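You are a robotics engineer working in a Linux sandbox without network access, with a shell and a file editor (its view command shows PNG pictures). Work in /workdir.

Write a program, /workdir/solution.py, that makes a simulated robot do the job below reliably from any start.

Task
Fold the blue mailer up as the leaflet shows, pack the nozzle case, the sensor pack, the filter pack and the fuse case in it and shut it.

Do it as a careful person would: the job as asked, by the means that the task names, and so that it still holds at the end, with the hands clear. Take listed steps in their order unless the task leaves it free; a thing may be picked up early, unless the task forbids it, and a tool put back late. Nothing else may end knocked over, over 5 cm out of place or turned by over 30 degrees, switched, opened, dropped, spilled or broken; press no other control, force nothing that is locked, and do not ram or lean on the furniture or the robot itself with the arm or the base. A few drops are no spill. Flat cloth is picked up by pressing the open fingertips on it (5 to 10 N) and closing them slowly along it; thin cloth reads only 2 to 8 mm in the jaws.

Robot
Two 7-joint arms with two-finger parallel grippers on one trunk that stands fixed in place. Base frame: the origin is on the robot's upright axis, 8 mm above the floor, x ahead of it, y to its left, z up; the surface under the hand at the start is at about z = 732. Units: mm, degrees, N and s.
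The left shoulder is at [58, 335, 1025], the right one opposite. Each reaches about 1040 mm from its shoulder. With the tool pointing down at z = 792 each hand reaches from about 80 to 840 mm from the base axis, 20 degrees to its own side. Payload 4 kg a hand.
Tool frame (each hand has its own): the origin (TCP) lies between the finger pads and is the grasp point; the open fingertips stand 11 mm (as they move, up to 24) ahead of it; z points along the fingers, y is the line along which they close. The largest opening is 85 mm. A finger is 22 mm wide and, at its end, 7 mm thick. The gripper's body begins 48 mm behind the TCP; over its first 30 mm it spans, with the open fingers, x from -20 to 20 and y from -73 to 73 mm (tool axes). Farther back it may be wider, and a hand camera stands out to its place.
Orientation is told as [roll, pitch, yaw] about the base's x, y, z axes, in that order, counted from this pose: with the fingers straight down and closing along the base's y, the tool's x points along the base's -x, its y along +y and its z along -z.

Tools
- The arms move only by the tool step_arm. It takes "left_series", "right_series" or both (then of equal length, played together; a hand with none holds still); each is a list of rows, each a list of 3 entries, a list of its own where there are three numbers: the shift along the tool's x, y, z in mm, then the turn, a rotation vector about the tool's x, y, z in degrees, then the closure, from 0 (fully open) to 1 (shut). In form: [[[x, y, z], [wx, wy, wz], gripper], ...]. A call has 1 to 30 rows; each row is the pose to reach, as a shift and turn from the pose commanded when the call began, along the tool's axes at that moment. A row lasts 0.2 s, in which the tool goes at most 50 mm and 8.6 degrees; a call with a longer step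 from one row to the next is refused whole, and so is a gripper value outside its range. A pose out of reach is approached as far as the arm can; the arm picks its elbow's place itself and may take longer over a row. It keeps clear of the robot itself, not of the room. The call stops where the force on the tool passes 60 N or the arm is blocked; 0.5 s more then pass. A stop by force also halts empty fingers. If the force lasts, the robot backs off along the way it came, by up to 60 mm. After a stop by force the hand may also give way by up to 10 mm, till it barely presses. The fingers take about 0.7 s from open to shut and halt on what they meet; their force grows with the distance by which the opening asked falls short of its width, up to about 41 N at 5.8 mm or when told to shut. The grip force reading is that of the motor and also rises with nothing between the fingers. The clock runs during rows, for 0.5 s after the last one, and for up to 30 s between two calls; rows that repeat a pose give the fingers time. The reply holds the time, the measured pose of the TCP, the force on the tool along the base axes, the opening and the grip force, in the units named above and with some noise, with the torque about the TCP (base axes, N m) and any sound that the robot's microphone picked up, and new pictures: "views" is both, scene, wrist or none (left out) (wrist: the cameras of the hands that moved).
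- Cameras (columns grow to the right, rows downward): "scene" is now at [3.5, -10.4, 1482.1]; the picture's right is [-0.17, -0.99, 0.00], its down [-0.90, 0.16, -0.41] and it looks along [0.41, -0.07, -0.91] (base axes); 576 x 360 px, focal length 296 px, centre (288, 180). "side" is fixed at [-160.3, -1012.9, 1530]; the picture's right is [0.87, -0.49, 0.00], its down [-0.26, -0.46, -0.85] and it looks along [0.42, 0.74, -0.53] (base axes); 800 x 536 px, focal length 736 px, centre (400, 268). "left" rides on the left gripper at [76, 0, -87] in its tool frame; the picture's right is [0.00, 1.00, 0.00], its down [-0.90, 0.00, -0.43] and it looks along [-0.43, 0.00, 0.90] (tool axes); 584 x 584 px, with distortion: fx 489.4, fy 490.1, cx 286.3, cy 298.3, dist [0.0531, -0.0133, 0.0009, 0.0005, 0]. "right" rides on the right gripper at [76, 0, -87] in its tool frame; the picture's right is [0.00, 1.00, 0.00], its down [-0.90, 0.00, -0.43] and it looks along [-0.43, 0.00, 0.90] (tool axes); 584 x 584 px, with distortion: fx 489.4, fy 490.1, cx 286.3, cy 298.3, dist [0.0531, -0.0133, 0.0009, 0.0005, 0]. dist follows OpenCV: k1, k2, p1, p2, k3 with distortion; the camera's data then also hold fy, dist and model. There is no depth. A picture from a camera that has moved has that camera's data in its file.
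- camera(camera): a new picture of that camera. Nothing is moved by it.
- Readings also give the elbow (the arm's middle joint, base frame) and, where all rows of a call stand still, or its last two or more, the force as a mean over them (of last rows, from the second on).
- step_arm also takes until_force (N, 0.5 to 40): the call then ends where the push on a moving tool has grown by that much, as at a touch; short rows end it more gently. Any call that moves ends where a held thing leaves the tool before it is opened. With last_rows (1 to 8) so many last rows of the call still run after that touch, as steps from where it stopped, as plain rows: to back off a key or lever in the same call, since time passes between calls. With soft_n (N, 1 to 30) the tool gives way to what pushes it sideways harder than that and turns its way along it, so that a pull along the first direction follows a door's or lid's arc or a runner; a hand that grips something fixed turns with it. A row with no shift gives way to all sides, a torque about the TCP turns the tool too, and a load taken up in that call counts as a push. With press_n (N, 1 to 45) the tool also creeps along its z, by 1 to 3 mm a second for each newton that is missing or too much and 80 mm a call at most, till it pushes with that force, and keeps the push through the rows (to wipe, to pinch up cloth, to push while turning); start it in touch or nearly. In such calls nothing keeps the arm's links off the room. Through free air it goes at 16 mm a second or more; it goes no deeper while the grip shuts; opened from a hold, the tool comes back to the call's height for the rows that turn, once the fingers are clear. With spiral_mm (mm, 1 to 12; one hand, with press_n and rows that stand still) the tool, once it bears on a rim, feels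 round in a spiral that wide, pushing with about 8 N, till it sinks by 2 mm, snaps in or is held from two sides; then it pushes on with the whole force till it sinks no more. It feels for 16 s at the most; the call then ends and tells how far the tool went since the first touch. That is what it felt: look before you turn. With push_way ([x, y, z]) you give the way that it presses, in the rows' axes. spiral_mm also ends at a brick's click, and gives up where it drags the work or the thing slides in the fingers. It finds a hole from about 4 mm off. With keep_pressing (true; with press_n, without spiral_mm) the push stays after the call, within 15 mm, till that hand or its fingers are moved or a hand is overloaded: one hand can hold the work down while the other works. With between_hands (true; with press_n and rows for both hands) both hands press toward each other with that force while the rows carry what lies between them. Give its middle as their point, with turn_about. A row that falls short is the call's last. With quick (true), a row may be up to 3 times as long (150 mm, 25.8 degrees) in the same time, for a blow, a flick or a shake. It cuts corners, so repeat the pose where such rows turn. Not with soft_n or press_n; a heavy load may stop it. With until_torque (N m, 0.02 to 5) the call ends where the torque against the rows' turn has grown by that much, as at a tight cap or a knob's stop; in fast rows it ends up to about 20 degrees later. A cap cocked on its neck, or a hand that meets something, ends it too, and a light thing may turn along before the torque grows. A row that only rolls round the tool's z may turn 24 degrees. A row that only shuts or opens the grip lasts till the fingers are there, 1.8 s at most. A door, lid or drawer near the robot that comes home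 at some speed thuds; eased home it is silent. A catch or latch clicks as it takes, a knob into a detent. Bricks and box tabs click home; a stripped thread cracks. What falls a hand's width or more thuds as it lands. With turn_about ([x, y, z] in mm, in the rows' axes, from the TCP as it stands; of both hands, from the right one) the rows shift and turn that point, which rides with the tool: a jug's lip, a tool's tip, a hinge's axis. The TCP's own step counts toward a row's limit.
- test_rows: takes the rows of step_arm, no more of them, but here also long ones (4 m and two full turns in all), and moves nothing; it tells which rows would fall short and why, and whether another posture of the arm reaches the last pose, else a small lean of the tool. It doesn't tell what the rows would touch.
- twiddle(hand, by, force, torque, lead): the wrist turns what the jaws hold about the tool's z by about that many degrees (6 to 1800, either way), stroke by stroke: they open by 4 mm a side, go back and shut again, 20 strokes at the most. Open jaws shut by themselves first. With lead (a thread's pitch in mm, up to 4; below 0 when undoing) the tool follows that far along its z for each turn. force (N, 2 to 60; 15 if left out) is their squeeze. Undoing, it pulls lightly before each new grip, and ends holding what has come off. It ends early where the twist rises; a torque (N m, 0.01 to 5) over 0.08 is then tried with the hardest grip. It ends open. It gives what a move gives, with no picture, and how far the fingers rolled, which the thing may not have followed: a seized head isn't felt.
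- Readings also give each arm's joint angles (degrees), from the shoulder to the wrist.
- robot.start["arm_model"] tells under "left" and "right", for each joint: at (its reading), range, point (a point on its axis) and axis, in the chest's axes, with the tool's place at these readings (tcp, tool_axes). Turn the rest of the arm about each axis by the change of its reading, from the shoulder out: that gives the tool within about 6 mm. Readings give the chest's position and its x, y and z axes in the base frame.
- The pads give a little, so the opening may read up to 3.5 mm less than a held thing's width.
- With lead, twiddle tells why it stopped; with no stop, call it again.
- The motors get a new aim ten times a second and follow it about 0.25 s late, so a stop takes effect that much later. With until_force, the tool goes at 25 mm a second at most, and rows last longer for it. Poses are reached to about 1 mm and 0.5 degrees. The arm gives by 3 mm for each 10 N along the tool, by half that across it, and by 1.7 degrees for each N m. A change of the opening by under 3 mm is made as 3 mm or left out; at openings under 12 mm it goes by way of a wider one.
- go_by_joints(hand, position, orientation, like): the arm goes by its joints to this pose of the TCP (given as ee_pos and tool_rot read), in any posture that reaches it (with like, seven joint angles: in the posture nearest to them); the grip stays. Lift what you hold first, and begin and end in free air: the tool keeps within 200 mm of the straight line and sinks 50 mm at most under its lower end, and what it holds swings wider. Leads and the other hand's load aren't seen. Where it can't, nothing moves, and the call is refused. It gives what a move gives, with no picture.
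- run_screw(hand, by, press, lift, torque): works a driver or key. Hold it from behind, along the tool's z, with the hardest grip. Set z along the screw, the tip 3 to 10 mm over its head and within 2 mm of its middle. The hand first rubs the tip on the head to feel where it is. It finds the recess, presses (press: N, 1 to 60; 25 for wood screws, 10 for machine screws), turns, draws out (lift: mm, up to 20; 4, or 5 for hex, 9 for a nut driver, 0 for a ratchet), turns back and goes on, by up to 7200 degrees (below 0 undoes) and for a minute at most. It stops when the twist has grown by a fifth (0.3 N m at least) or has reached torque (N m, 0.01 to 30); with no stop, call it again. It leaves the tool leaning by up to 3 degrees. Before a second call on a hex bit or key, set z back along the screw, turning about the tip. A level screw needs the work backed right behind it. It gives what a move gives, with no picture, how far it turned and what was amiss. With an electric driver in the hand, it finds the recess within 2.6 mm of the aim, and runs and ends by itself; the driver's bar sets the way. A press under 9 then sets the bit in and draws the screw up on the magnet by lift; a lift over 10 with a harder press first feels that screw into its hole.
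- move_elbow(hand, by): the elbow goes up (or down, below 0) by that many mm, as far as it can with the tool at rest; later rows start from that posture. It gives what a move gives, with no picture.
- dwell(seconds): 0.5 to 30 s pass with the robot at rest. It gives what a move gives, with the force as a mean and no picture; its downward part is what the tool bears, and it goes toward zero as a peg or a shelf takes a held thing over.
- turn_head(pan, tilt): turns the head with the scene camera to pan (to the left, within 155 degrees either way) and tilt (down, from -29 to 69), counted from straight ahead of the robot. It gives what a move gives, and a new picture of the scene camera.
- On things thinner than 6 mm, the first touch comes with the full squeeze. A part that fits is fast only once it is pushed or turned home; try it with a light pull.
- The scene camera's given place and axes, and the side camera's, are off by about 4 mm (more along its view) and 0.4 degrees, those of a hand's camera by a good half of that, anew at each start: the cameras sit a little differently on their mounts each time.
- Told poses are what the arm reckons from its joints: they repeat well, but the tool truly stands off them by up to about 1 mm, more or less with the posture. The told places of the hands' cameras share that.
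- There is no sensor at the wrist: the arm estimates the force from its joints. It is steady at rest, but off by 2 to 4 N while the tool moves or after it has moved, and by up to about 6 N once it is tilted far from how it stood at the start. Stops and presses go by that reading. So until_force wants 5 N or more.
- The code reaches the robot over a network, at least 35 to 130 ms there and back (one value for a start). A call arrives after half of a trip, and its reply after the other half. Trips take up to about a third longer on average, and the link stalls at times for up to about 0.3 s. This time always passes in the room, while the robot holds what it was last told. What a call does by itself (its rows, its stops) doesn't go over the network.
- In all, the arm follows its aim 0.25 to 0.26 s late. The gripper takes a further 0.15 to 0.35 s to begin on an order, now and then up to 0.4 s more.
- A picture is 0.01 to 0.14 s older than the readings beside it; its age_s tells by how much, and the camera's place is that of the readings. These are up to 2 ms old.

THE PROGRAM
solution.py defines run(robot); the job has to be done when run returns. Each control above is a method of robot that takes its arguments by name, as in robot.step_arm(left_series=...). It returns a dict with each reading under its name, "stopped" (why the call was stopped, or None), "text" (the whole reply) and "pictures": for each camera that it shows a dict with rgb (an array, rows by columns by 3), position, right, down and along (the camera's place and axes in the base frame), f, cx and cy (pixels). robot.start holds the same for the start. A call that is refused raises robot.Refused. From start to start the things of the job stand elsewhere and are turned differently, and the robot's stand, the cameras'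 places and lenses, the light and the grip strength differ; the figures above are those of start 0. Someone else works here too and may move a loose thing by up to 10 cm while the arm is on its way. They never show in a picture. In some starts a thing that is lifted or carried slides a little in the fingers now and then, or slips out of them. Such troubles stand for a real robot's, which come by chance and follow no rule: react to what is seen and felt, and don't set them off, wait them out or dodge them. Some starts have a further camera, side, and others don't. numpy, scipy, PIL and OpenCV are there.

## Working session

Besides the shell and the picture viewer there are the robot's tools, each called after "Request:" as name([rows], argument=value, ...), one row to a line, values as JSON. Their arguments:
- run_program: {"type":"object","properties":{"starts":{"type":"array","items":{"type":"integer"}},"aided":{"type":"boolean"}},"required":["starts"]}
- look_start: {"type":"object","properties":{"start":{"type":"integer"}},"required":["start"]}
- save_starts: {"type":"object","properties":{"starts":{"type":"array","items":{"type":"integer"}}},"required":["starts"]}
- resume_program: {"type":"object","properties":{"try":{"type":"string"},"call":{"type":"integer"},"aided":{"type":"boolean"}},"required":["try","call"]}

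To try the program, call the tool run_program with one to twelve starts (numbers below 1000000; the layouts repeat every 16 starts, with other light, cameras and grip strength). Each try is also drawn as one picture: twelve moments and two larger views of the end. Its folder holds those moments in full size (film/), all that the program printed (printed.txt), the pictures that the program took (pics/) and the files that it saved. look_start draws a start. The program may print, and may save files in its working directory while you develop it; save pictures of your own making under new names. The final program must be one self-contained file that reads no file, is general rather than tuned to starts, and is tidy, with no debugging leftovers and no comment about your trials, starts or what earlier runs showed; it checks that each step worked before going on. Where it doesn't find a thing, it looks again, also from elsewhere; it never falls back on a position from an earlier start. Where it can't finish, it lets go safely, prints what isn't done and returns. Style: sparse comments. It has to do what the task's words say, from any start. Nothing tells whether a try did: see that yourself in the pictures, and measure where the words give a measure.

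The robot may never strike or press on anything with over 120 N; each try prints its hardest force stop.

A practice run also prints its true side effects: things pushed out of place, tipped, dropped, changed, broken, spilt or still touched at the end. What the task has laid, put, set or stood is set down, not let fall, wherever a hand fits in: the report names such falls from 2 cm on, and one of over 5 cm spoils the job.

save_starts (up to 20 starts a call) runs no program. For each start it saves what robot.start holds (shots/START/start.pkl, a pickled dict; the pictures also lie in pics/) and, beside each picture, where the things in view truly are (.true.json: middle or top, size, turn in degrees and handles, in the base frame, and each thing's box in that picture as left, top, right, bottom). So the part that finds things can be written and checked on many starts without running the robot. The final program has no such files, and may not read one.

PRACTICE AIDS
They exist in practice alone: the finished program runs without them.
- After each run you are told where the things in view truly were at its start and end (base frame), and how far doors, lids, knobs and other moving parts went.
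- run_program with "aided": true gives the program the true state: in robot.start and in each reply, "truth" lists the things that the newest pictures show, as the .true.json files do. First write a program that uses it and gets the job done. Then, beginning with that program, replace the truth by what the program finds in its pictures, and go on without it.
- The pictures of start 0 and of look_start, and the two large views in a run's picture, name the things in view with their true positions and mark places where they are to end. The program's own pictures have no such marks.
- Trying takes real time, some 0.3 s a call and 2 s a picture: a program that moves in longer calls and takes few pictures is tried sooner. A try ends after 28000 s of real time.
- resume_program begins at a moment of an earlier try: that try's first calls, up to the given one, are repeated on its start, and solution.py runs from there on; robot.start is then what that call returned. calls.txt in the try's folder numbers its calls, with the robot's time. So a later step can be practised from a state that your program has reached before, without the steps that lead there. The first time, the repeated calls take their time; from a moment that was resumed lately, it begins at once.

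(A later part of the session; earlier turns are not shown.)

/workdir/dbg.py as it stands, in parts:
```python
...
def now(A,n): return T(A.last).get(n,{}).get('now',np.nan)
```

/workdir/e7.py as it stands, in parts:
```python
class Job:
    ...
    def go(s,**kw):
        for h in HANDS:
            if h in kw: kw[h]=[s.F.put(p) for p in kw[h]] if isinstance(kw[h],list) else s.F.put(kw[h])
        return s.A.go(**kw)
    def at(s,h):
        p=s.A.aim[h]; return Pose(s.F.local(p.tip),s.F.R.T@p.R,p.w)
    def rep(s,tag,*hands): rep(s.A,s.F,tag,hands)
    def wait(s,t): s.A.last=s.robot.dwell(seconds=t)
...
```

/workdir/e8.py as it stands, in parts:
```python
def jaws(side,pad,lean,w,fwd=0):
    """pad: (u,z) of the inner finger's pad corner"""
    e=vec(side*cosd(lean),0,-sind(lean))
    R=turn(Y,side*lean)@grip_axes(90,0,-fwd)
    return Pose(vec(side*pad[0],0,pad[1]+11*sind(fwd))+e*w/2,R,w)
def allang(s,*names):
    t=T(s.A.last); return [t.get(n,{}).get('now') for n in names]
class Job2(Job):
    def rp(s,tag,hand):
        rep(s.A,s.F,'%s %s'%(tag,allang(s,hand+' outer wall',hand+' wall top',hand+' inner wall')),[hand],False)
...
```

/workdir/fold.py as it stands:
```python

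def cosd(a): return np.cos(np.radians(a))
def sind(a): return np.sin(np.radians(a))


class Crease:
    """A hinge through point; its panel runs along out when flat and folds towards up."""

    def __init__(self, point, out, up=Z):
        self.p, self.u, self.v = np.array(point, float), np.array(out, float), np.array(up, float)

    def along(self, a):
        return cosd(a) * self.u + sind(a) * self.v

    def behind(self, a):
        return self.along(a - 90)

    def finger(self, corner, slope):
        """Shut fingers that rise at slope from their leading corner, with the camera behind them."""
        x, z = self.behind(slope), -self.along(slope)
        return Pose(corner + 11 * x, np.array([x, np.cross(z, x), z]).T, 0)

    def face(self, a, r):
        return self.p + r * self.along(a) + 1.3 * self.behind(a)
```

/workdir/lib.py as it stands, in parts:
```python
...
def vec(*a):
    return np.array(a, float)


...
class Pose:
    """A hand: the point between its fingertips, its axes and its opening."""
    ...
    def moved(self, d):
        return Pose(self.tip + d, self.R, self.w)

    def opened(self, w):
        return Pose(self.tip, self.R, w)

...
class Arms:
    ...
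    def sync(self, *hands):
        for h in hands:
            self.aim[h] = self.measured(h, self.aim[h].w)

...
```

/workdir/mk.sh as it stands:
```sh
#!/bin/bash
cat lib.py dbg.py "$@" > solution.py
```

Request:
run_program(starts=[26,42,58,74], aided=true)

```text
start 26: the program ran to its end; ended at 39 s after 13 calls; force stops 0; side effects: spares mailer is still touched; picture: runs/041_start26/film.png
truly, at the start (base frame, mm): blue mailer middle [538.0, 18.0, 741.0], turned -175.0 degrees; nozzle case middle [432.0, 307.0, 748.0], turned 39.0 degrees; blue mailer inside top [538.0, 14.0, 743.0], turned -175.0 degrees; sensor pack middle [598.0, 303.0, 748.0], turned -131.0 degrees; filter pack middle [379.0, -230.0, 748.0], turned 130.0 degrees; fuse case middle [552.0, -352.0, 748.0], turned 171.0 degrees; blue mailer right lid wing middle [444.0, -159.0, 741.0], turned to 0.0 degrees (shut 90.0, open 0.0); blue mailer right back ear middle [425.0, -75.0, 741.0], turned to 0.0 degrees (shut 90.0, open 0.0); blue mailer lid middle [551.0, -150.0, 741.0], turned to -0.0 degrees (shut 90.0, open 0.0); blue mailer back wall middle [545.0, -67.0, 741.0], turned to -0.0 degrees (shut 90.0, open 0.0); blue mailer front wall middle [531.0, 102.0, 741.0], turned to 0.0 degrees (shut 90.0, open 0.0); blue mailer right outer wall middle [411.0, 8.0, 741.0], turned to -0.0 degrees (shut 90.0, open 0.0); blue mailer right wall top middle [379.0, 5.0, 741.0], turned to 0.0 degrees (shut 90.0, open 0.0); blue mailer right front ear middle [412.0, 92.0, 741.0], turned to -0.0 degrees (shut 90.0, open 0.0); blue mailer tuck flap middle [557.0, -229.0, 741.0], turned to -0.0 degrees (shut 90.0, open 0.0); blue mailer right inner wall middle [348.0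, 3.0, 741.0], turned to 0.0 degrees (shut 90.0, open 0.0)
truly, at the end (base frame, mm): blue mailer middle [539.0, 18.0, 741.0], turned -175.0 degrees; nozzle case middle [432.0, 307.0, 748.0], turned 39.0 degrees; blue mailer inside top [539.0, 14.0, 743.0], turned -175.0 degrees; sensor pack middle [598.0, 303.0, 748.0], turned -131.0 degrees; filter pack middle [379.0, -230.0, 748.0], turned 130.0 degrees; fuse case middle [552.0, -352.0, 748.0], turned 171.0 degrees; blue mailer back wall middle [545.0, -67.0, 741.0], turned to 0.0 degrees (shut 90.0, open 0.0); blue mailer front wall middle [534.0, 73.0, 770.0], turned to 92.8 degrees (shut 90.0, open 0.0); blue mailer right outer wall middle [412.0, 8.0, 741.0], turned to 0.0 degrees (shut 90.0, open 0.0); blue mailer right back ear middle [426.0, -75.0, 741.0], turned to 0.0 degrees (shut 90.0, open 0.0); blue mailer right wall top middle [380.0, 6.0, 741.0], turned to -0.0 degrees (shut 90.0, open 0.0); blue mailer right front ear middle [419.0, 80.0, 769.0], turned to -38.8 degrees (shut 90.0, open 0.0); blue mailer lid middle [552.0, -150.0, 741.0], turned to -0.0 degrees (shut 90.0, open 0.0); blue mailer right lid wing middle [444.0, -159.0, 741.0], turned to 0.0 degrees (shut 90.0, open 0.0); blue mailer right inner wall middle [349.0, 3.0, 741.0], turned to -0.0 degrees (shut 90.0, open 0.0); blue mailer left back ear middle [665.0, -56.0, 741.0], turned to 0.0 degrees (shut 90.0, open 0.0)
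truly, parts that move: blue mailer right lid wing turns from 90 (shut) to 0 (open) degrees: 0 at the start, 0 to 0 on the way, 0 at the end; blue mailer right back ear turns from 90 (shut) to 0 (open) degrees: 0 at the start, 0 to 0 on the way, 0 at the end; blue mailer lid turns from 90 (shut) to 0 (open) degrees: -0 at the start, -0 to -0 on the way, -0 at the end; blue mailer back wall turns from 90 (shut) to 0 (open) degrees: -0 at the start, -0 to -0 on the way, 0 at the end; blue mailer front wall turns from 90 (shut) to 0 (open) degrees: 0 at the start, 0 to 158.6 on the way, 92.8 at the end; blue mailer right outer wall turns from 90 (shut) to 0 (open) degrees: -0 at the start, -0 to -0 on the way, 0 at the end; blue mailer right wall top turns from 90 (shut) to 0 (open) degrees: 0 at the start, 0 to 0 on the way, -0 at the end; blue mailer right front ear turns from 90 (shut) to 0 (open) degrees: -0 at the start, -71 to -0 on the way, -38.8 at the end
pried t=20 |l [34.6, -116.9, 29.3] w0.0 F[1.0, -21.5, 6.1]  fW=31 M[538.0, 18.0, 741.0] y-175 t0
rest t=22 |l [34.8, -134.4, 2.4] w0.0 F[0.8, -1.0, 1.5]  fW=11 M[538.0, 18.0, 741.0] y-175 t0
60 t=25 |l [34.7, -92.7, 32.3] w0.0 F[-0.2, -5.1, 1.4]  fW=57 M[538.0, 18.0, 741.0] y-175 t0
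over t=36 |l [34.5, -26.2, 15.3] w0.0 F[0.3, -7.6, 10.3]  fW=159 LfE=-71 RfE=-71 M[539.0, 18.0, 741.0] y-175 t0
off t=39 |l [33.9, -116.4, 106.1] w0.0 F[-0.3, 0.2, 1.7]  fW=93 RfE=-39 M[539.0, 18.0, 741.0] y-175 t0

start 42: the program ran to its end; ended at 40 s after 13 calls; force stops 0; side effects: spares mailer is still touched; picture: runs/041_start42/film.png
truly, at the start (base frame, mm): blue mailer middle [538.0, 18.0, 741.0], turned -175.0 degrees; nozzle case middle [432.0, 307.0, 748.0], turned 39.0 degrees; blue mailer inside top [538.0, 14.0, 743.0], turned -175.0 degrees; sensor pack middle [598.0, 303.0, 748.0], turned -131.0 degrees; filter pack middle [379.0, -230.0, 748.0], turned 130.0 degrees; fuse case middle [552.0, -352.0, 748.0], turned 171.0 degrees; blue mailer front wall middle [531.0, 102.0, 741.0], turned to 0.0 degrees (shut 90.0, open 0.0); blue mailer right front ear middle [412.0, 92.0, 741.0], turned to -0.0 degrees (shut 90.0, open 0.0); blue mailer tuck flap middle [557.0, -229.0, 741.0], turned to -0.0 degrees (shut 90.0, open 0.0); blue mailer left front ear middle [651.0, 111.0, 741.0], turned to -0.0 degrees (shut 90.0, open 0.0); blue mailer right lid wing middle [444.0, -159.0, 741.0], turned to 0.0 degrees (shut 90.0, open 0.0); blue mailer lid middle [551.0, -150.0, 741.0], turned to -0.0 degrees (shut 90.0, open 0.0); blue mailer right outer wall middle [411.0, 8.0, 741.0], turned to -0.0 degrees (shut 90.0, open 0.0); blue mailer back wall middle [545.0, -67.0, 741.0], turned to -0.0 degrees (shut 90.0, open 0.0); blue mailer right back ear middle [425.0, -75.0, 741.0], turned to 0.0 degrees (shut 90.0, open 0.0); blue mailer left outer wall middle [664.0, 28.0, 741.0], turned to -0.0 degrees (shut 90.0, open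 0.0)
truly, at the end (base frame, mm): blue mailer middle [539.0, 18.0, 741.0], turned -176.0 degrees; nozzle case middle [432.0, 307.0, 748.0], turned 39.0 degrees; blue mailer inside top [539.0, 14.0, 743.0], turned -176.0 degrees; sensor pack middle [598.0, 303.0, 748.0], turned -131.0 degrees; filter pack middle [379.0, -230.0, 748.0], turned 130.0 degrees; fuse case middle [552.0, -352.0, 748.0], turned 171.0 degrees; blue mailer back wall middle [545.0, -67.0, 741.0], turned to 0.0 degrees (shut 90.0, open 0.0); blue mailer front wall middle [534.0, 73.0, 770.0], turned to 92.9 degrees (shut 90.0, open 0.0); blue mailer right outer wall middle [412.0, 8.0, 741.0], turned to 0.0 degrees (shut 90.0, open 0.0); blue mailer right back ear middle [426.0, -75.0, 741.0], turned to 0.0 degrees (shut 90.0, open 0.0); blue mailer right front ear middle [419.0, 80.0, 769.0], turned to -39.3 degrees (shut 90.0, open 0.0); blue mailer right wall top middle [380.0, 6.0, 741.0], turned to -0.0 degrees (shut 90.0, open 0.0); blue mailer lid middle [552.0, -150.0, 741.0], turned to -0.0 degrees (shut 90.0, open 0.0); blue mailer right lid wing middle [444.0, -159.0, 741.0], turned to 0.0 degrees (shut 90.0, open 0.0); blue mailer right inner wall middle [349.0, 3.0, 741.0], turned to -0.0 degrees (shut 90.0, open 0.0); blue mailer left back ear middle [665.0, -56.0, 741.0], turned to 0.0 degrees (shut 90.0, open 0.0)
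truly, parts that move: blue mailer front wall turns from 90 (shut) to 0 (open) degrees: 0 at the start, 0 to 158.8 on the way, 92.9 at the end; blue mailer right front ear turns from 90 (shut) to 0 (open) degrees: -0 at the start, -71.7 to -0 on the way, -39.3 at the end; blue mailer tuck flap turns from 90 (shut) to 0 (open) degrees: -0 at the start, -0 to -0 on the way, -0 at the end; blue mailer left front ear turns from 90 (shut) to 0 (open) degrees: -0 at the start, -71.7 to -0 on the way, -71.7 at the end; blue mailer right lid wing turns from 90 (shut) to 0 (open) degrees: 0 at the start, 0 to 0 on the way, 0 at the end; blue mailer lid turns from 90 (shut) to 0 (open) degrees: -0 at the start, -0 to -0 on the way, -0 at the end; blue mailer right outer wall turns from 90 (shut) to 0 (open) degrees: -0 at the start, -0 to -0 on the way, 0 at the end; blue mailer back wall turns from 90 (shut) to 0 (open) degrees: -0 at the start, -0 to -0 on the way, 0 at the end
pried t=21 |l [34.4, -117.1, 28.6] w0.0 F[0.2, -22.0, 3.7]  fW=30 M[538.0, 18.0, 741.0] y-176 t0
rest t=23 |l [35.5, -134.9, 2.4] w0.0 F[0.1, 0.2, 0.2]  fW=11 M[538.0, 18.0, 741.0] y-176 t0
60 t=26 |l [34.6, -92.8, 32.3] w0.0 F[-1.7, -6.2, 0.0]  fW=57 M[538.0, 18.0, 741.0] y-176 t0
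over t=37 |l [34.4, -25.8, 15.0] w0.0 F[1.8, -6.1, 9.9]  fW=159 LfE=-72 RfE=-72 M[539.0, 18.0, 741.0] y-176 t0
off t=40 |l [35.1, -117.3, 106.2] w0.0 F[-0.9, -0.3, -0.5]  fW=93 RfE=-39 M[539.0, 18.0, 741.0] y-176 t0

start 58: the program ran to its end; ended at 40 s after 13 calls; force stops 0; side effects: spares mailer is still touched; picture: runs/041_start58/film.png
truly, at the start (base frame, mm): blue mailer middle [538.0, 18.0, 741.0], turned -175.0 degrees; nozzle case middle [432.0, 307.0, 748.0], turned 39.0 degrees; blue mailer inside top [538.0, 14.0, 743.0], turned -175.0 degrees; sensor pack middle [598.0, 303.0, 748.0], turned -131.0 degrees; filter pack middle [379.0, -230.0, 748.0], turned 130.0 degrees; fuse case middle [552.0, -352.0, 748.0], turned 171.0 degrees; blue mailer tuck flap middle [557.0, -229.0, 741.0], turned to -0.0 degrees (shut 90.0, open 0.0); blue mailer lid middle [551.0, -150.0, 741.0], turned to -0.0 degrees (shut 90.0, open 0.0); blue mailer right lid wing middle [444.0, -159.0, 741.0], turned to 0.0 degrees (shut 90.0, open 0.0); blue mailer back wall middle [545.0, -67.0, 741.0], turned to -0.0 degrees (shut 90.0, open 0.0); blue mailer right back ear middle [425.0, -75.0, 741.0], turned to 0.0 degrees (shut 90.0, open 0.0); blue mailer left lid wing middle [659.0, -142.0, 741.0], turned to 0.0 degrees (shut 90.0, open 0.0); blue mailer left back ear middle [664.0, -56.0, 741.0], turned to 0.0 degrees (shut 90.0, open 0.0); blue mailer right outer wall middle [411.0, 8.0, 741.0], turned to -0.0 degrees (shut 90.0, open 0.0); blue mailer right front ear middle [412.0, 92.0, 741.0], turned to -0.0 degrees (shut 90.0, open 0.0); blue mailer right wall top middle [379.0, 5.0, 741.0], turned to 0.0 degrees (shut 90.0, open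 0.0)
truly, at the end (base frame, mm): blue mailer middle [540.0, 16.0, 741.0], turned -176.0 degrees; nozzle case middle [432.0, 307.0, 748.0], turned 39.0 degrees; blue mailer inside top [540.0, 12.0, 743.0], turned -176.0 degrees; sensor pack middle [598.0, 303.0, 748.0], turned -131.0 degrees; filter pack middle [379.0, -230.0, 748.0], turned 130.0 degrees; fuse case middle [552.0, -352.0, 748.0], turned 171.0 degrees; blue mailer back wall middle [545.0, -69.0, 741.0], turned to 0.0 degrees (shut 90.0, open 0.0); blue mailer front wall middle [537.0, 71.0, 770.0], turned to 93.1 degrees (shut 90.0, open 0.0); blue mailer right outer wall middle [413.0, 8.0, 741.0], turned to 0.0 degrees (shut 90.0, open 0.0); blue mailer right back ear middle [426.0, -75.0, 741.0], turned to 0.0 degrees (shut 90.0, open 0.0); blue mailer right front ear middle [422.0, 80.0, 769.0], turned to -39.7 degrees (shut 90.0, open 0.0); blue mailer right wall top middle [381.0, 6.0, 741.0], turned to -0.0 degrees (shut 90.0, open 0.0); blue mailer lid middle [551.0, -152.0, 741.0], turned to -0.0 degrees (shut 90.0, open 0.0); blue mailer right lid wing middle [443.0, -160.0, 741.0], turned to 0.0 degrees (shut 90.0, open 0.0); blue mailer right inner wall middle [350.0, 4.0, 741.0], turned to -0.0 degrees (shut 90.0, open 0.0); blue mailer left back ear middle [665.0, -60.0, 741.0], turned to 0.0 degrees (shut 90.0, open 0.0)
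truly, parts that move: blue mailer tuck flap turns from 90 (shut) to 0 (open) degrees: -0 at the start, -0 to -0 on the way, -0 at the end; blue mailer lid turns from 90 (shut) to 0 (open) degrees: -0 at the start, -0 to -0 on the way, -0 at the end; blue mailer right lid wing turns from 90 (shut) to 0 (open) degrees: 0 at the start, 0 to 0 on the way, 0 at the end; blue mailer back wall turns from 90 (shut) to 0 (open) degrees: -0 at the start, -0 to -0 on the way, 0 at the end; blue mailer right back ear turns from 90 (shut) to 0 (open) degrees: 0 at the start, 0 to 0 on the way, 0 at the end; blue mailer left lid wing turns from 90 (shut) to 0 (open) degrees: 0 at the start, 0 to 0 on the way, 0 at the end; blue mailer left back ear turns from 90 (shut) to 0 (open) degrees: 0 at the start, 0 to 0 on the way, 0 at the end; blue mailer right outer wall turns from 90 (shut) to 0 (open) degrees: -0 at the start, -0 to -0 on the way, 0 at the end
pried t=22 |l [35.0, -102.3, 28.1] w0.0 F[3.4, 0.3, 0.9]  fW=2 M[539.0, 18.0, 741.0] y-176 t0
rest t=23 |l [35.1, -134.4, 2.6] w0.0 F[0.6, -0.1, 2.2]  fW=2 M[539.0, 18.0, 741.0] y-176 t0
60 t=26 |l [34.2, -91.9, 31.2] w0.0 F[0.6, -4.8, -0.3]  fW=56 M[540.0, 16.0, 741.0] y-176 t0
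over t=38 |l [34.9, -25.3, 14.6] w0.0 F[5.4, -7.4, 11.4]  fW=159 LfE=-72 RfE=-72 M[540.0, 16.0, 741.0] y-176 t0
off t=40 |l [34.9, -115.6, 106.4] w0.0 F[-0.1, -1.3, 2.5]  fW=93 RfE=-40 M[540.0, 16.0, 741.0] y-176 t0

start 74: the program ran to its end; ended at 40 s after 13 calls; force stops 0; side effects: spares mailer is still touched; picture: runs/041_start74/film.png
truly, at the start (base frame, mm): blue mailer middle [538.0, 18.0, 741.0], turned -175.0 degrees; nozzle case middle [432.0, 307.0, 748.0], turned 39.0 degrees; blue mailer inside top [538.0, 14.0, 743.0], turned -175.0 degrees; sensor pack middle [598.0, 303.0, 748.0], turned -131.0 degrees; filter pack middle [379.0, -230.0, 748.0], turned 130.0 degrees; fuse case middle [552.0, -352.0, 748.0], turned 171.0 degrees; blue mailer tuck flap middle [557.0, -229.0, 741.0], turned to -0.0 degrees (shut 90.0, open 0.0); blue mailer front wall middle [531.0, 102.0, 741.0], turned to 0.0 degrees (shut 90.0, open 0.0); blue mailer right lid wing middle [444.0, -159.0, 741.0], turned to 0.0 degrees (shut 90.0, open 0.0); blue mailer lid middle [551.0, -150.0, 741.0], turned to -0.0 degrees (shut 90.0, open 0.0); blue mailer right front ear middle [412.0, 92.0, 741.0], turned to -0.0 degrees (shut 90.0, open 0.0); blue mailer left front ear middle [651.0, 111.0, 741.0], turned to -0.0 degrees (shut 90.0, open 0.0); blue mailer right back ear middle [425.0, -75.0, 741.0], turned to 0.0 degrees (shut 90.0, open 0.0); blue mailer back wall middle [545.0, -67.0, 741.0], turned to -0.0 degrees (shut 90.0, open 0.0); blue mailer left lid wing middle [659.0, -142.0, 741.0], turned to 0.0 degrees (shut 90.0, open 0.0); blue mailer right outer wall middle [411.0, 8.0, 741.0], turned to -0.0 degrees (shut 90.0, open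 0.0)
truly, at the end (base frame, mm): blue mailer middle [540.0, 17.0, 741.0], turned -176.0 degrees; nozzle case middle [432.0, 307.0, 748.0], turned 39.0 degrees; blue mailer inside top [540.0, 13.0, 743.0], turned -176.0 degrees; sensor pack middle [598.0, 303.0, 748.0], turned -131.0 degrees; filter pack middle [379.0, -230.0, 748.0], turned 130.0 degrees; fuse case middle [552.0, -352.0, 748.0], turned 171.0 degrees; blue mailer back wall middle [545.0, -68.0, 741.0], turned to 0.0 degrees (shut 90.0, open 0.0); blue mailer front wall middle [536.0, 72.0, 770.0], turned to 92.9 degrees (shut 90.0, open 0.0); blue mailer right outer wall middle [413.0, 8.0, 741.0], turned to 0.0 degrees (shut 90.0, open 0.0); blue mailer right back ear middle [426.0, -75.0, 741.0], turned to 0.0 degrees (shut 90.0, open 0.0); blue mailer right front ear middle [421.0, 80.0, 769.0], turned to -39.3 degrees (shut 90.0, open 0.0); blue mailer right wall top middle [381.0, 6.0, 741.0], turned to -0.0 degrees (shut 90.0, open 0.0); blue mailer lid middle [551.0, -151.0, 741.0], turned to -0.0 degrees (shut 90.0, open 0.0); blue mailer right lid wing middle [443.0, -159.0, 741.0], turned to 0.0 degrees (shut 90.0, open 0.0); blue mailer right inner wall middle [350.0, 4.0, 741.0], turned to -0.0 degrees (shut 90.0, open 0.0); blue mailer left back ear middle [665.0, -59.0, 741.0], turned to 0.0 degrees (shut 90.0, open 0.0)
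truly, parts that move: blue mailer tuck flap turns from 90 (shut) to 0 (open) degrees: -0 at the start, -0 to -0 on the way, -0 at the end; blue mailer front wall turns from 90 (shut) to 0 (open) degrees: 0 at the start, 0 to 158.9 on the way, 92.9 at the end; blue mailer right lid wing turns from 90 (shut) to 0 (open) degrees: 0 at the start, 0 to 0 on the way, 0 at the end; blue mailer lid turns from 90 (shut) to 0 (open) degrees: -0 at the start, -0 to -0 on the way, -0 at the end; blue mailer right front ear turns from 90 (shut) to 0 (open) degrees: -0 at the start, -71.8 to -0 on the way, -39.3 at the end; blue mailer left front ear turns from 90 (shut) to 0 (open) degrees: -0 at the start, -71.8 to -0 on the way, -71.8 at the end; blue mailer right back ear turns from 90 (shut) to 0 (open) degrees: 0 at the start, 0 to 0 on the way, 0 at the end; blue mailer back wall turns from 90 (shut) to 0 (open) degrees: -0 at the start, -0 to -0 on the way, 0 at the end
pried t=22 |l [36.0, -102.9, 28.3] w0.0 F[0.5, -0.8, 0.5]   M[538.0, 18.0, 741.0] y-175 t0
rest t=23 |l [35.4, -135.2, 2.5] w0.0 F[1.2, -0.3, -0.1]   M[538.0, 18.0, 741.0] y-175 t0
60 t=26 |l [34.9, -93.2, 31.4] w0.0 F[0.7, -6.2, -3.1]  fW=56 M[539.0, 17.0, 741.0] y-176 t0
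over t=37 |l [35.5, -25.9, 14.6] w0.0 F[2.8, -5.6, 11.1]  fW=159 LfE=-72 RfE=-72 M[540.0, 17.0, 741.0] y-176 t0
off t=40 |l [35.7, -116.9, 106.5] w0.0 F[-0.9, 0.7, -2.2]  fW=93 RfE=-39 M[540.0, 17.0, 741.0] y-176 t0
```

```bash
cd /workdir
cat > r.py <<'EOF'
def run(robot):
    s=Job2(robot); hand='left'; side=-1
    W=lambda:print('   walls',allang(s,'front wall','back wall'))
    q=s.at('right').opened(30)
    s.go(right=[q.moved(Z*14)]*3+[q.moved(Z*28)]*2); s.A.sync('right'); W()
    q=Pose([95,0,15],q.R,0)
    s.go(right=[q.opened(20),q.opened(10),q,q,q]); W()
    for d in (6,8,10,11,12,13,14):
        s.go(speed=25,right=q.moved(-Z*d)); rep(s.A,s.F,'d%d'%d,['right'],False); W()
        if now(s.A,'front wall')>88.5: break
    s.go(speed=30,**{hand:[s.at(hand).opened(0).moved(vec(0,0,-8))]}); s.rp('190',hand); s.wait(1); s.rp('190',hand)
    def I(a,r=42,out=100,lean=0):
        c=np.array([np.interp(a,[165,270],[96,91.4]),np.interp(a,[165,270],[60,59])])+r*np.array([cosd(a),sind(a)])+1.3*np.array([sind(a),-cosd(a)])
        return jaws(side,c,lean,(out-c[0])/cosd(lean),10)
    s.go(speed=100,**{hand:jaws(side,(72,58),0,0,10)}); s.rp('turned',hand)
    s.go(speed=40,**{hand:[I(180,25,108)]*2}); s.rp('open',hand)
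    s.go(speed=60,**{hand:[I(195,30,104,8),I(210,35,101,6)]}); s.rp('210',hand)
    s.go(speed=40,**{hand:[I(225,40,100,4),I(240,42,100,2)]}); s.rp('240',hand)
    for x,z in ((80,18),(85,18),(90,18),(94,18),(97,18),(97,14),(97,10)):
        s.go(speed=25,**{hand:[jaws(side,(x,z),0,30,10)]*2}); s.rp('x%d z%d'%(x,z),hand)
    W()
    p=I(270,42,99.5).opened(30)
    s.go(speed=50,**{hand:[p]*3+[p.moved(Z*90)]}); s.rp('off',hand); s.rep('')
EOF
./mk.sh fold.py e7.py e8.py r.py
```

```text
(no output)
```

Request:
resume_program(try="035_start10", call=75, aided=true)

```text
start 10: the program ran to its end; ended at 229 s after 19 calls; force stops 2, the hardest at 66 N; side effects: spares mailer right front ear is still touched; spares mailer right back ear is still touched; spares mailer left inner is still touched; picture: runs/042_start10/film.png
truly, at the start (base frame, mm): blue mailer middle [538.0, 18.0, 741.0], turned -175.0 degrees; nozzle case middle [432.0, 307.0, 748.0], turned 39.0 degrees; blue mailer inside top [538.0, 14.0, 743.0], turned -175.0 degrees; sensor pack middle [598.0, 303.0, 748.0], turned -131.0 degrees; filter pack middle [379.0, -230.0, 748.0], turned 130.0 degrees; fuse case middle [552.0, -352.0, 748.0], turned 171.0 degrees; blue mailer front wall middle [531.0, 102.0, 741.0], turned to 0.0 degrees (shut 90.0, open 0.0); blue mailer right front ear middle [412.0, 92.0, 741.0], turned to -0.0 degrees (shut 90.0, open 0.0); blue mailer tuck flap middle [557.0, -229.0, 741.0], turned to -0.0 degrees (shut 90.0, open 0.0); blue mailer right lid wing middle [444.0, -159.0, 741.0], turned to 0.0 degrees (shut 90.0, open 0.0); blue mailer lid middle [551.0, -150.0, 741.0], turned to -0.0 degrees (shut 90.0, open 0.0); blue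 mailer left front ear middle [651.0, 111.0, 741.0], turned to -0.0 degrees (shut 90.0, open 0.0); blue mailer back wall middle [545.0, -67.0, 741.0], turned to -0.0 degrees (shut 90.0, open 0.0); blue mailer right outer wall middle [411.0, 8.0, 741.0], turned to -0.0 degrees (shut 90.0, open 0.0); blue mailer right back ear middle [425.0, -75.0, 741.0], turned to 0.0 degrees (shut 90.0, open 0.0); blue mailer left lid wing middle [659.0, -142.0, 741.0], turned to 0.0 degrees (shut 90.0, open 0.0)
truly, at the end (base frame, mm): blue mailer middle [479.0, 20.0, 741.0], turned -89.0 degrees; nozzle case middle [432.0, 307.0, 748.0], turned 39.0 degrees; blue mailer inside top [483.0, 20.0, 743.0], turned -89.0 degrees; sensor pack middle [598.0, 303.0, 748.0], turned -131.0 degrees; filter pack middle [379.0, -230.0, 748.0], turned 130.0 degrees; fuse case middle [552.0, -352.0, 748.0], turned 171.0 degrees; blue mailer left inner wall middle [478.0, 107.0, 798.0], turned to 41.3 degrees (shut 90.0, open 0.0); blue mailer right front ear middle [449.0, -77.0, 769.0], turned to 86.7 degrees (shut 90.0, open 0.0); blue mailer right back ear middle [514.0, -76.0, 770.0], turned to 86.5 degrees (shut 90.0, open 0.0); blue mailer left wall top middle [478.0, 138.0, 796.0], turned to 73.1 degrees (shut 90.0, open 0.0); blue mailer right outer wall middle [481.0, -107.0, 741.0], turned to 0.0 degrees (shut 90.0, open 0.0); blue mailer left outer wall middle [478.0, 129.0, 768.0], turned to 67.1 degrees (shut 90.0, open 0.0); blue mailer right wall top middle [482.0, -139.0, 741.0], turned to 0.0 degrees (shut 90.0, open 0.0); blue mailer left lid wing middle [566.0, 129.0, 847.0], turned to 0.0 degrees (shut 90.0, open 0.0); blue mailer right inner wall middle [482.0, -170.0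, 741.0], turned to -0.0 degrees (shut 90.0, open 0.0); blue mailer front wall middle [422.0, 19.0, 770.0], turned to 89.2 degrees (shut 90.0, open 0.0)
truly, parts that move: blue mailer front wall turns from 90 (shut) to 0 (open) degrees: 0 at the start, 0 to 90.7 on the way, 89.2 at the end; blue mailer right front ear turns from 90 (shut) to 0 (open) degrees: -0 at the start, -0 to 92.3 on the way, 86.7 at the end; blue mailer tuck flap turns from 90 (shut) to 0 (open) degrees: -0 at the start, -0 to -0 on the way, -0 at the end; blue mailer right lid wing turns from 90 (shut) to 0 (open) degrees: 0 at the start, 0 to 0 on the way, 0 at the end; blue mailer lid turns from 90 (shut) to 0 (open) degrees: -0 at the start, -0 to -0 on the way, -0 at the end; blue mailer left front ear turns from 90 (shut) to 0 (open) degrees: -0 at the start, -0 to -0 on the way, -0 at the end; blue mailer back wall turns from 90 (shut) to 0 (open) degrees: -0 at the start, -0 to 91.2 on the way, 88.6 at the end; blue mailer right outer wall turns from 90 (shut) to 0 (open) degrees: -0 at the start, -0 to -0 on the way, 0 at the end
   walls [84.3, None]
   walls [83.5, None]
d6 t=205 |r [93.1, -0.1, 13.6] w3.1 F[1.4, -2.0, 10.4]  
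   walls [84.3, None]
d8 t=206 |r [93.2, -0.1, 11.5] w3.1 F[0.8, -1.6, 9.1]  
   walls [86.4, None]
d10 t=207 |r [93.6, -0.2, 9.1] w3.1 F[1.1, -2.0, 8.3]  
   walls [89.0, None]
190 [88.4, 80.4, 11.4] t=208 |l [-76.9, -1.1, 60.2] w0.0 F[0.5, -0.8, 4.1]  
190 [88.2, 80.7, 11.4] t=209 |l [-77.2, -1.1, 60.2] w0.0 F[0.3, -0.9, 4.0]  
turned [79.2, 94.0, 10.2] t=212 |l [-72.5, 0.5, 59.0] w0.0 F[-0.6, -0.9, 2.5]  
open [71.7, 94.3, 10.5] t=214 |l [-90.4, 0.2, 62.2] w37.1 F[0.4, 1.1, 0.1]  
210 [73.6, 99.5, 3.5] t=215 |l [-88.7, 0.8, 60.0] w41.3 F[-12.0, -8.2, 36.9]  
240 [76.5, 97.0, 5.1] t=216 |l [-88.3, 1.4, 60.5] w29.2 F[-0.5, -2.2, 6.4] STOP:in row 3 (left hand): the force on the too 
    >> stops so far: 1, the hardest at 66 N
x80 z18 [79.6, 93.3, 11.5] t=219 |l [-90.1, 2.2, 58.6] w31.2 F[-1.4, -3.2, 7.7] STOP:in row 8 (left hand): the force on the too 
    >> stops so far: 2, the hardest at 66 N
x85 z18 [89.0, 97.9, 62.2] t=222 |l [-93.2, 5.3, 27.3] w37.4 F[6.9, 1.9, 15.2]  
    >> stops so far: 2, the hardest at 66 N
x90 z18 [89.0, 97.8, 62.3] t=222 |l [-96.5, 4.2, 26.8] w37.4 F[10.7, 0.7, 14.8]  
    >> stops so far: 2, the hardest at 66 N
x94 z18 [89.0, 97.8, 62.4] t=224 |l [-99.3, 3.9, 26.9] w37.4 F[11.9, -0.7, 14.0]  
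    >> stops so far: 2, the hardest at 66 N
x97 z18 [89.0, 97.7, 62.5] t=225 |l [-102.0, 3.8, 26.8] w37.4 F[11.5, -0.1, 14.4]  
    >> stops so far: 2, the hardest at 66 N
x97 z14 [89.0, 97.7, 62.6] t=226 |l [-101.5, 4.1, 24.7] w38.6 F[11.7, -0.3, 17.8]  
    >> stops so far: 2, the hardest at 66 N
x97 z10 [89.0, 97.6, 62.7] t=226 |l [-101.0, 4.8, 22.1] w41.0 F[11.7, -0.0, 19.0]  
    >> stops so far: 2, the hardest at 66 N
   walls [None, 88.6]
off [67.3, 73.1, 41.3] t=229 |l [-96.5, -0.0, 60.1] w30.8 F[0.9, -0.7, 2.5] STOP:in row 9 (left hand): the held thing left  
    >> stops so far: 2, the hardest at 66 N
 t=229 STOP:in row 9 (left hand): the held thing left  fW=89 LiW=41 LoW=67 LWT=73 RbE=86 RfE=87 M[479.0, 20.0, 741.0] y-89 t0
    >> stops so far: 2, the hardest at 66 N
```

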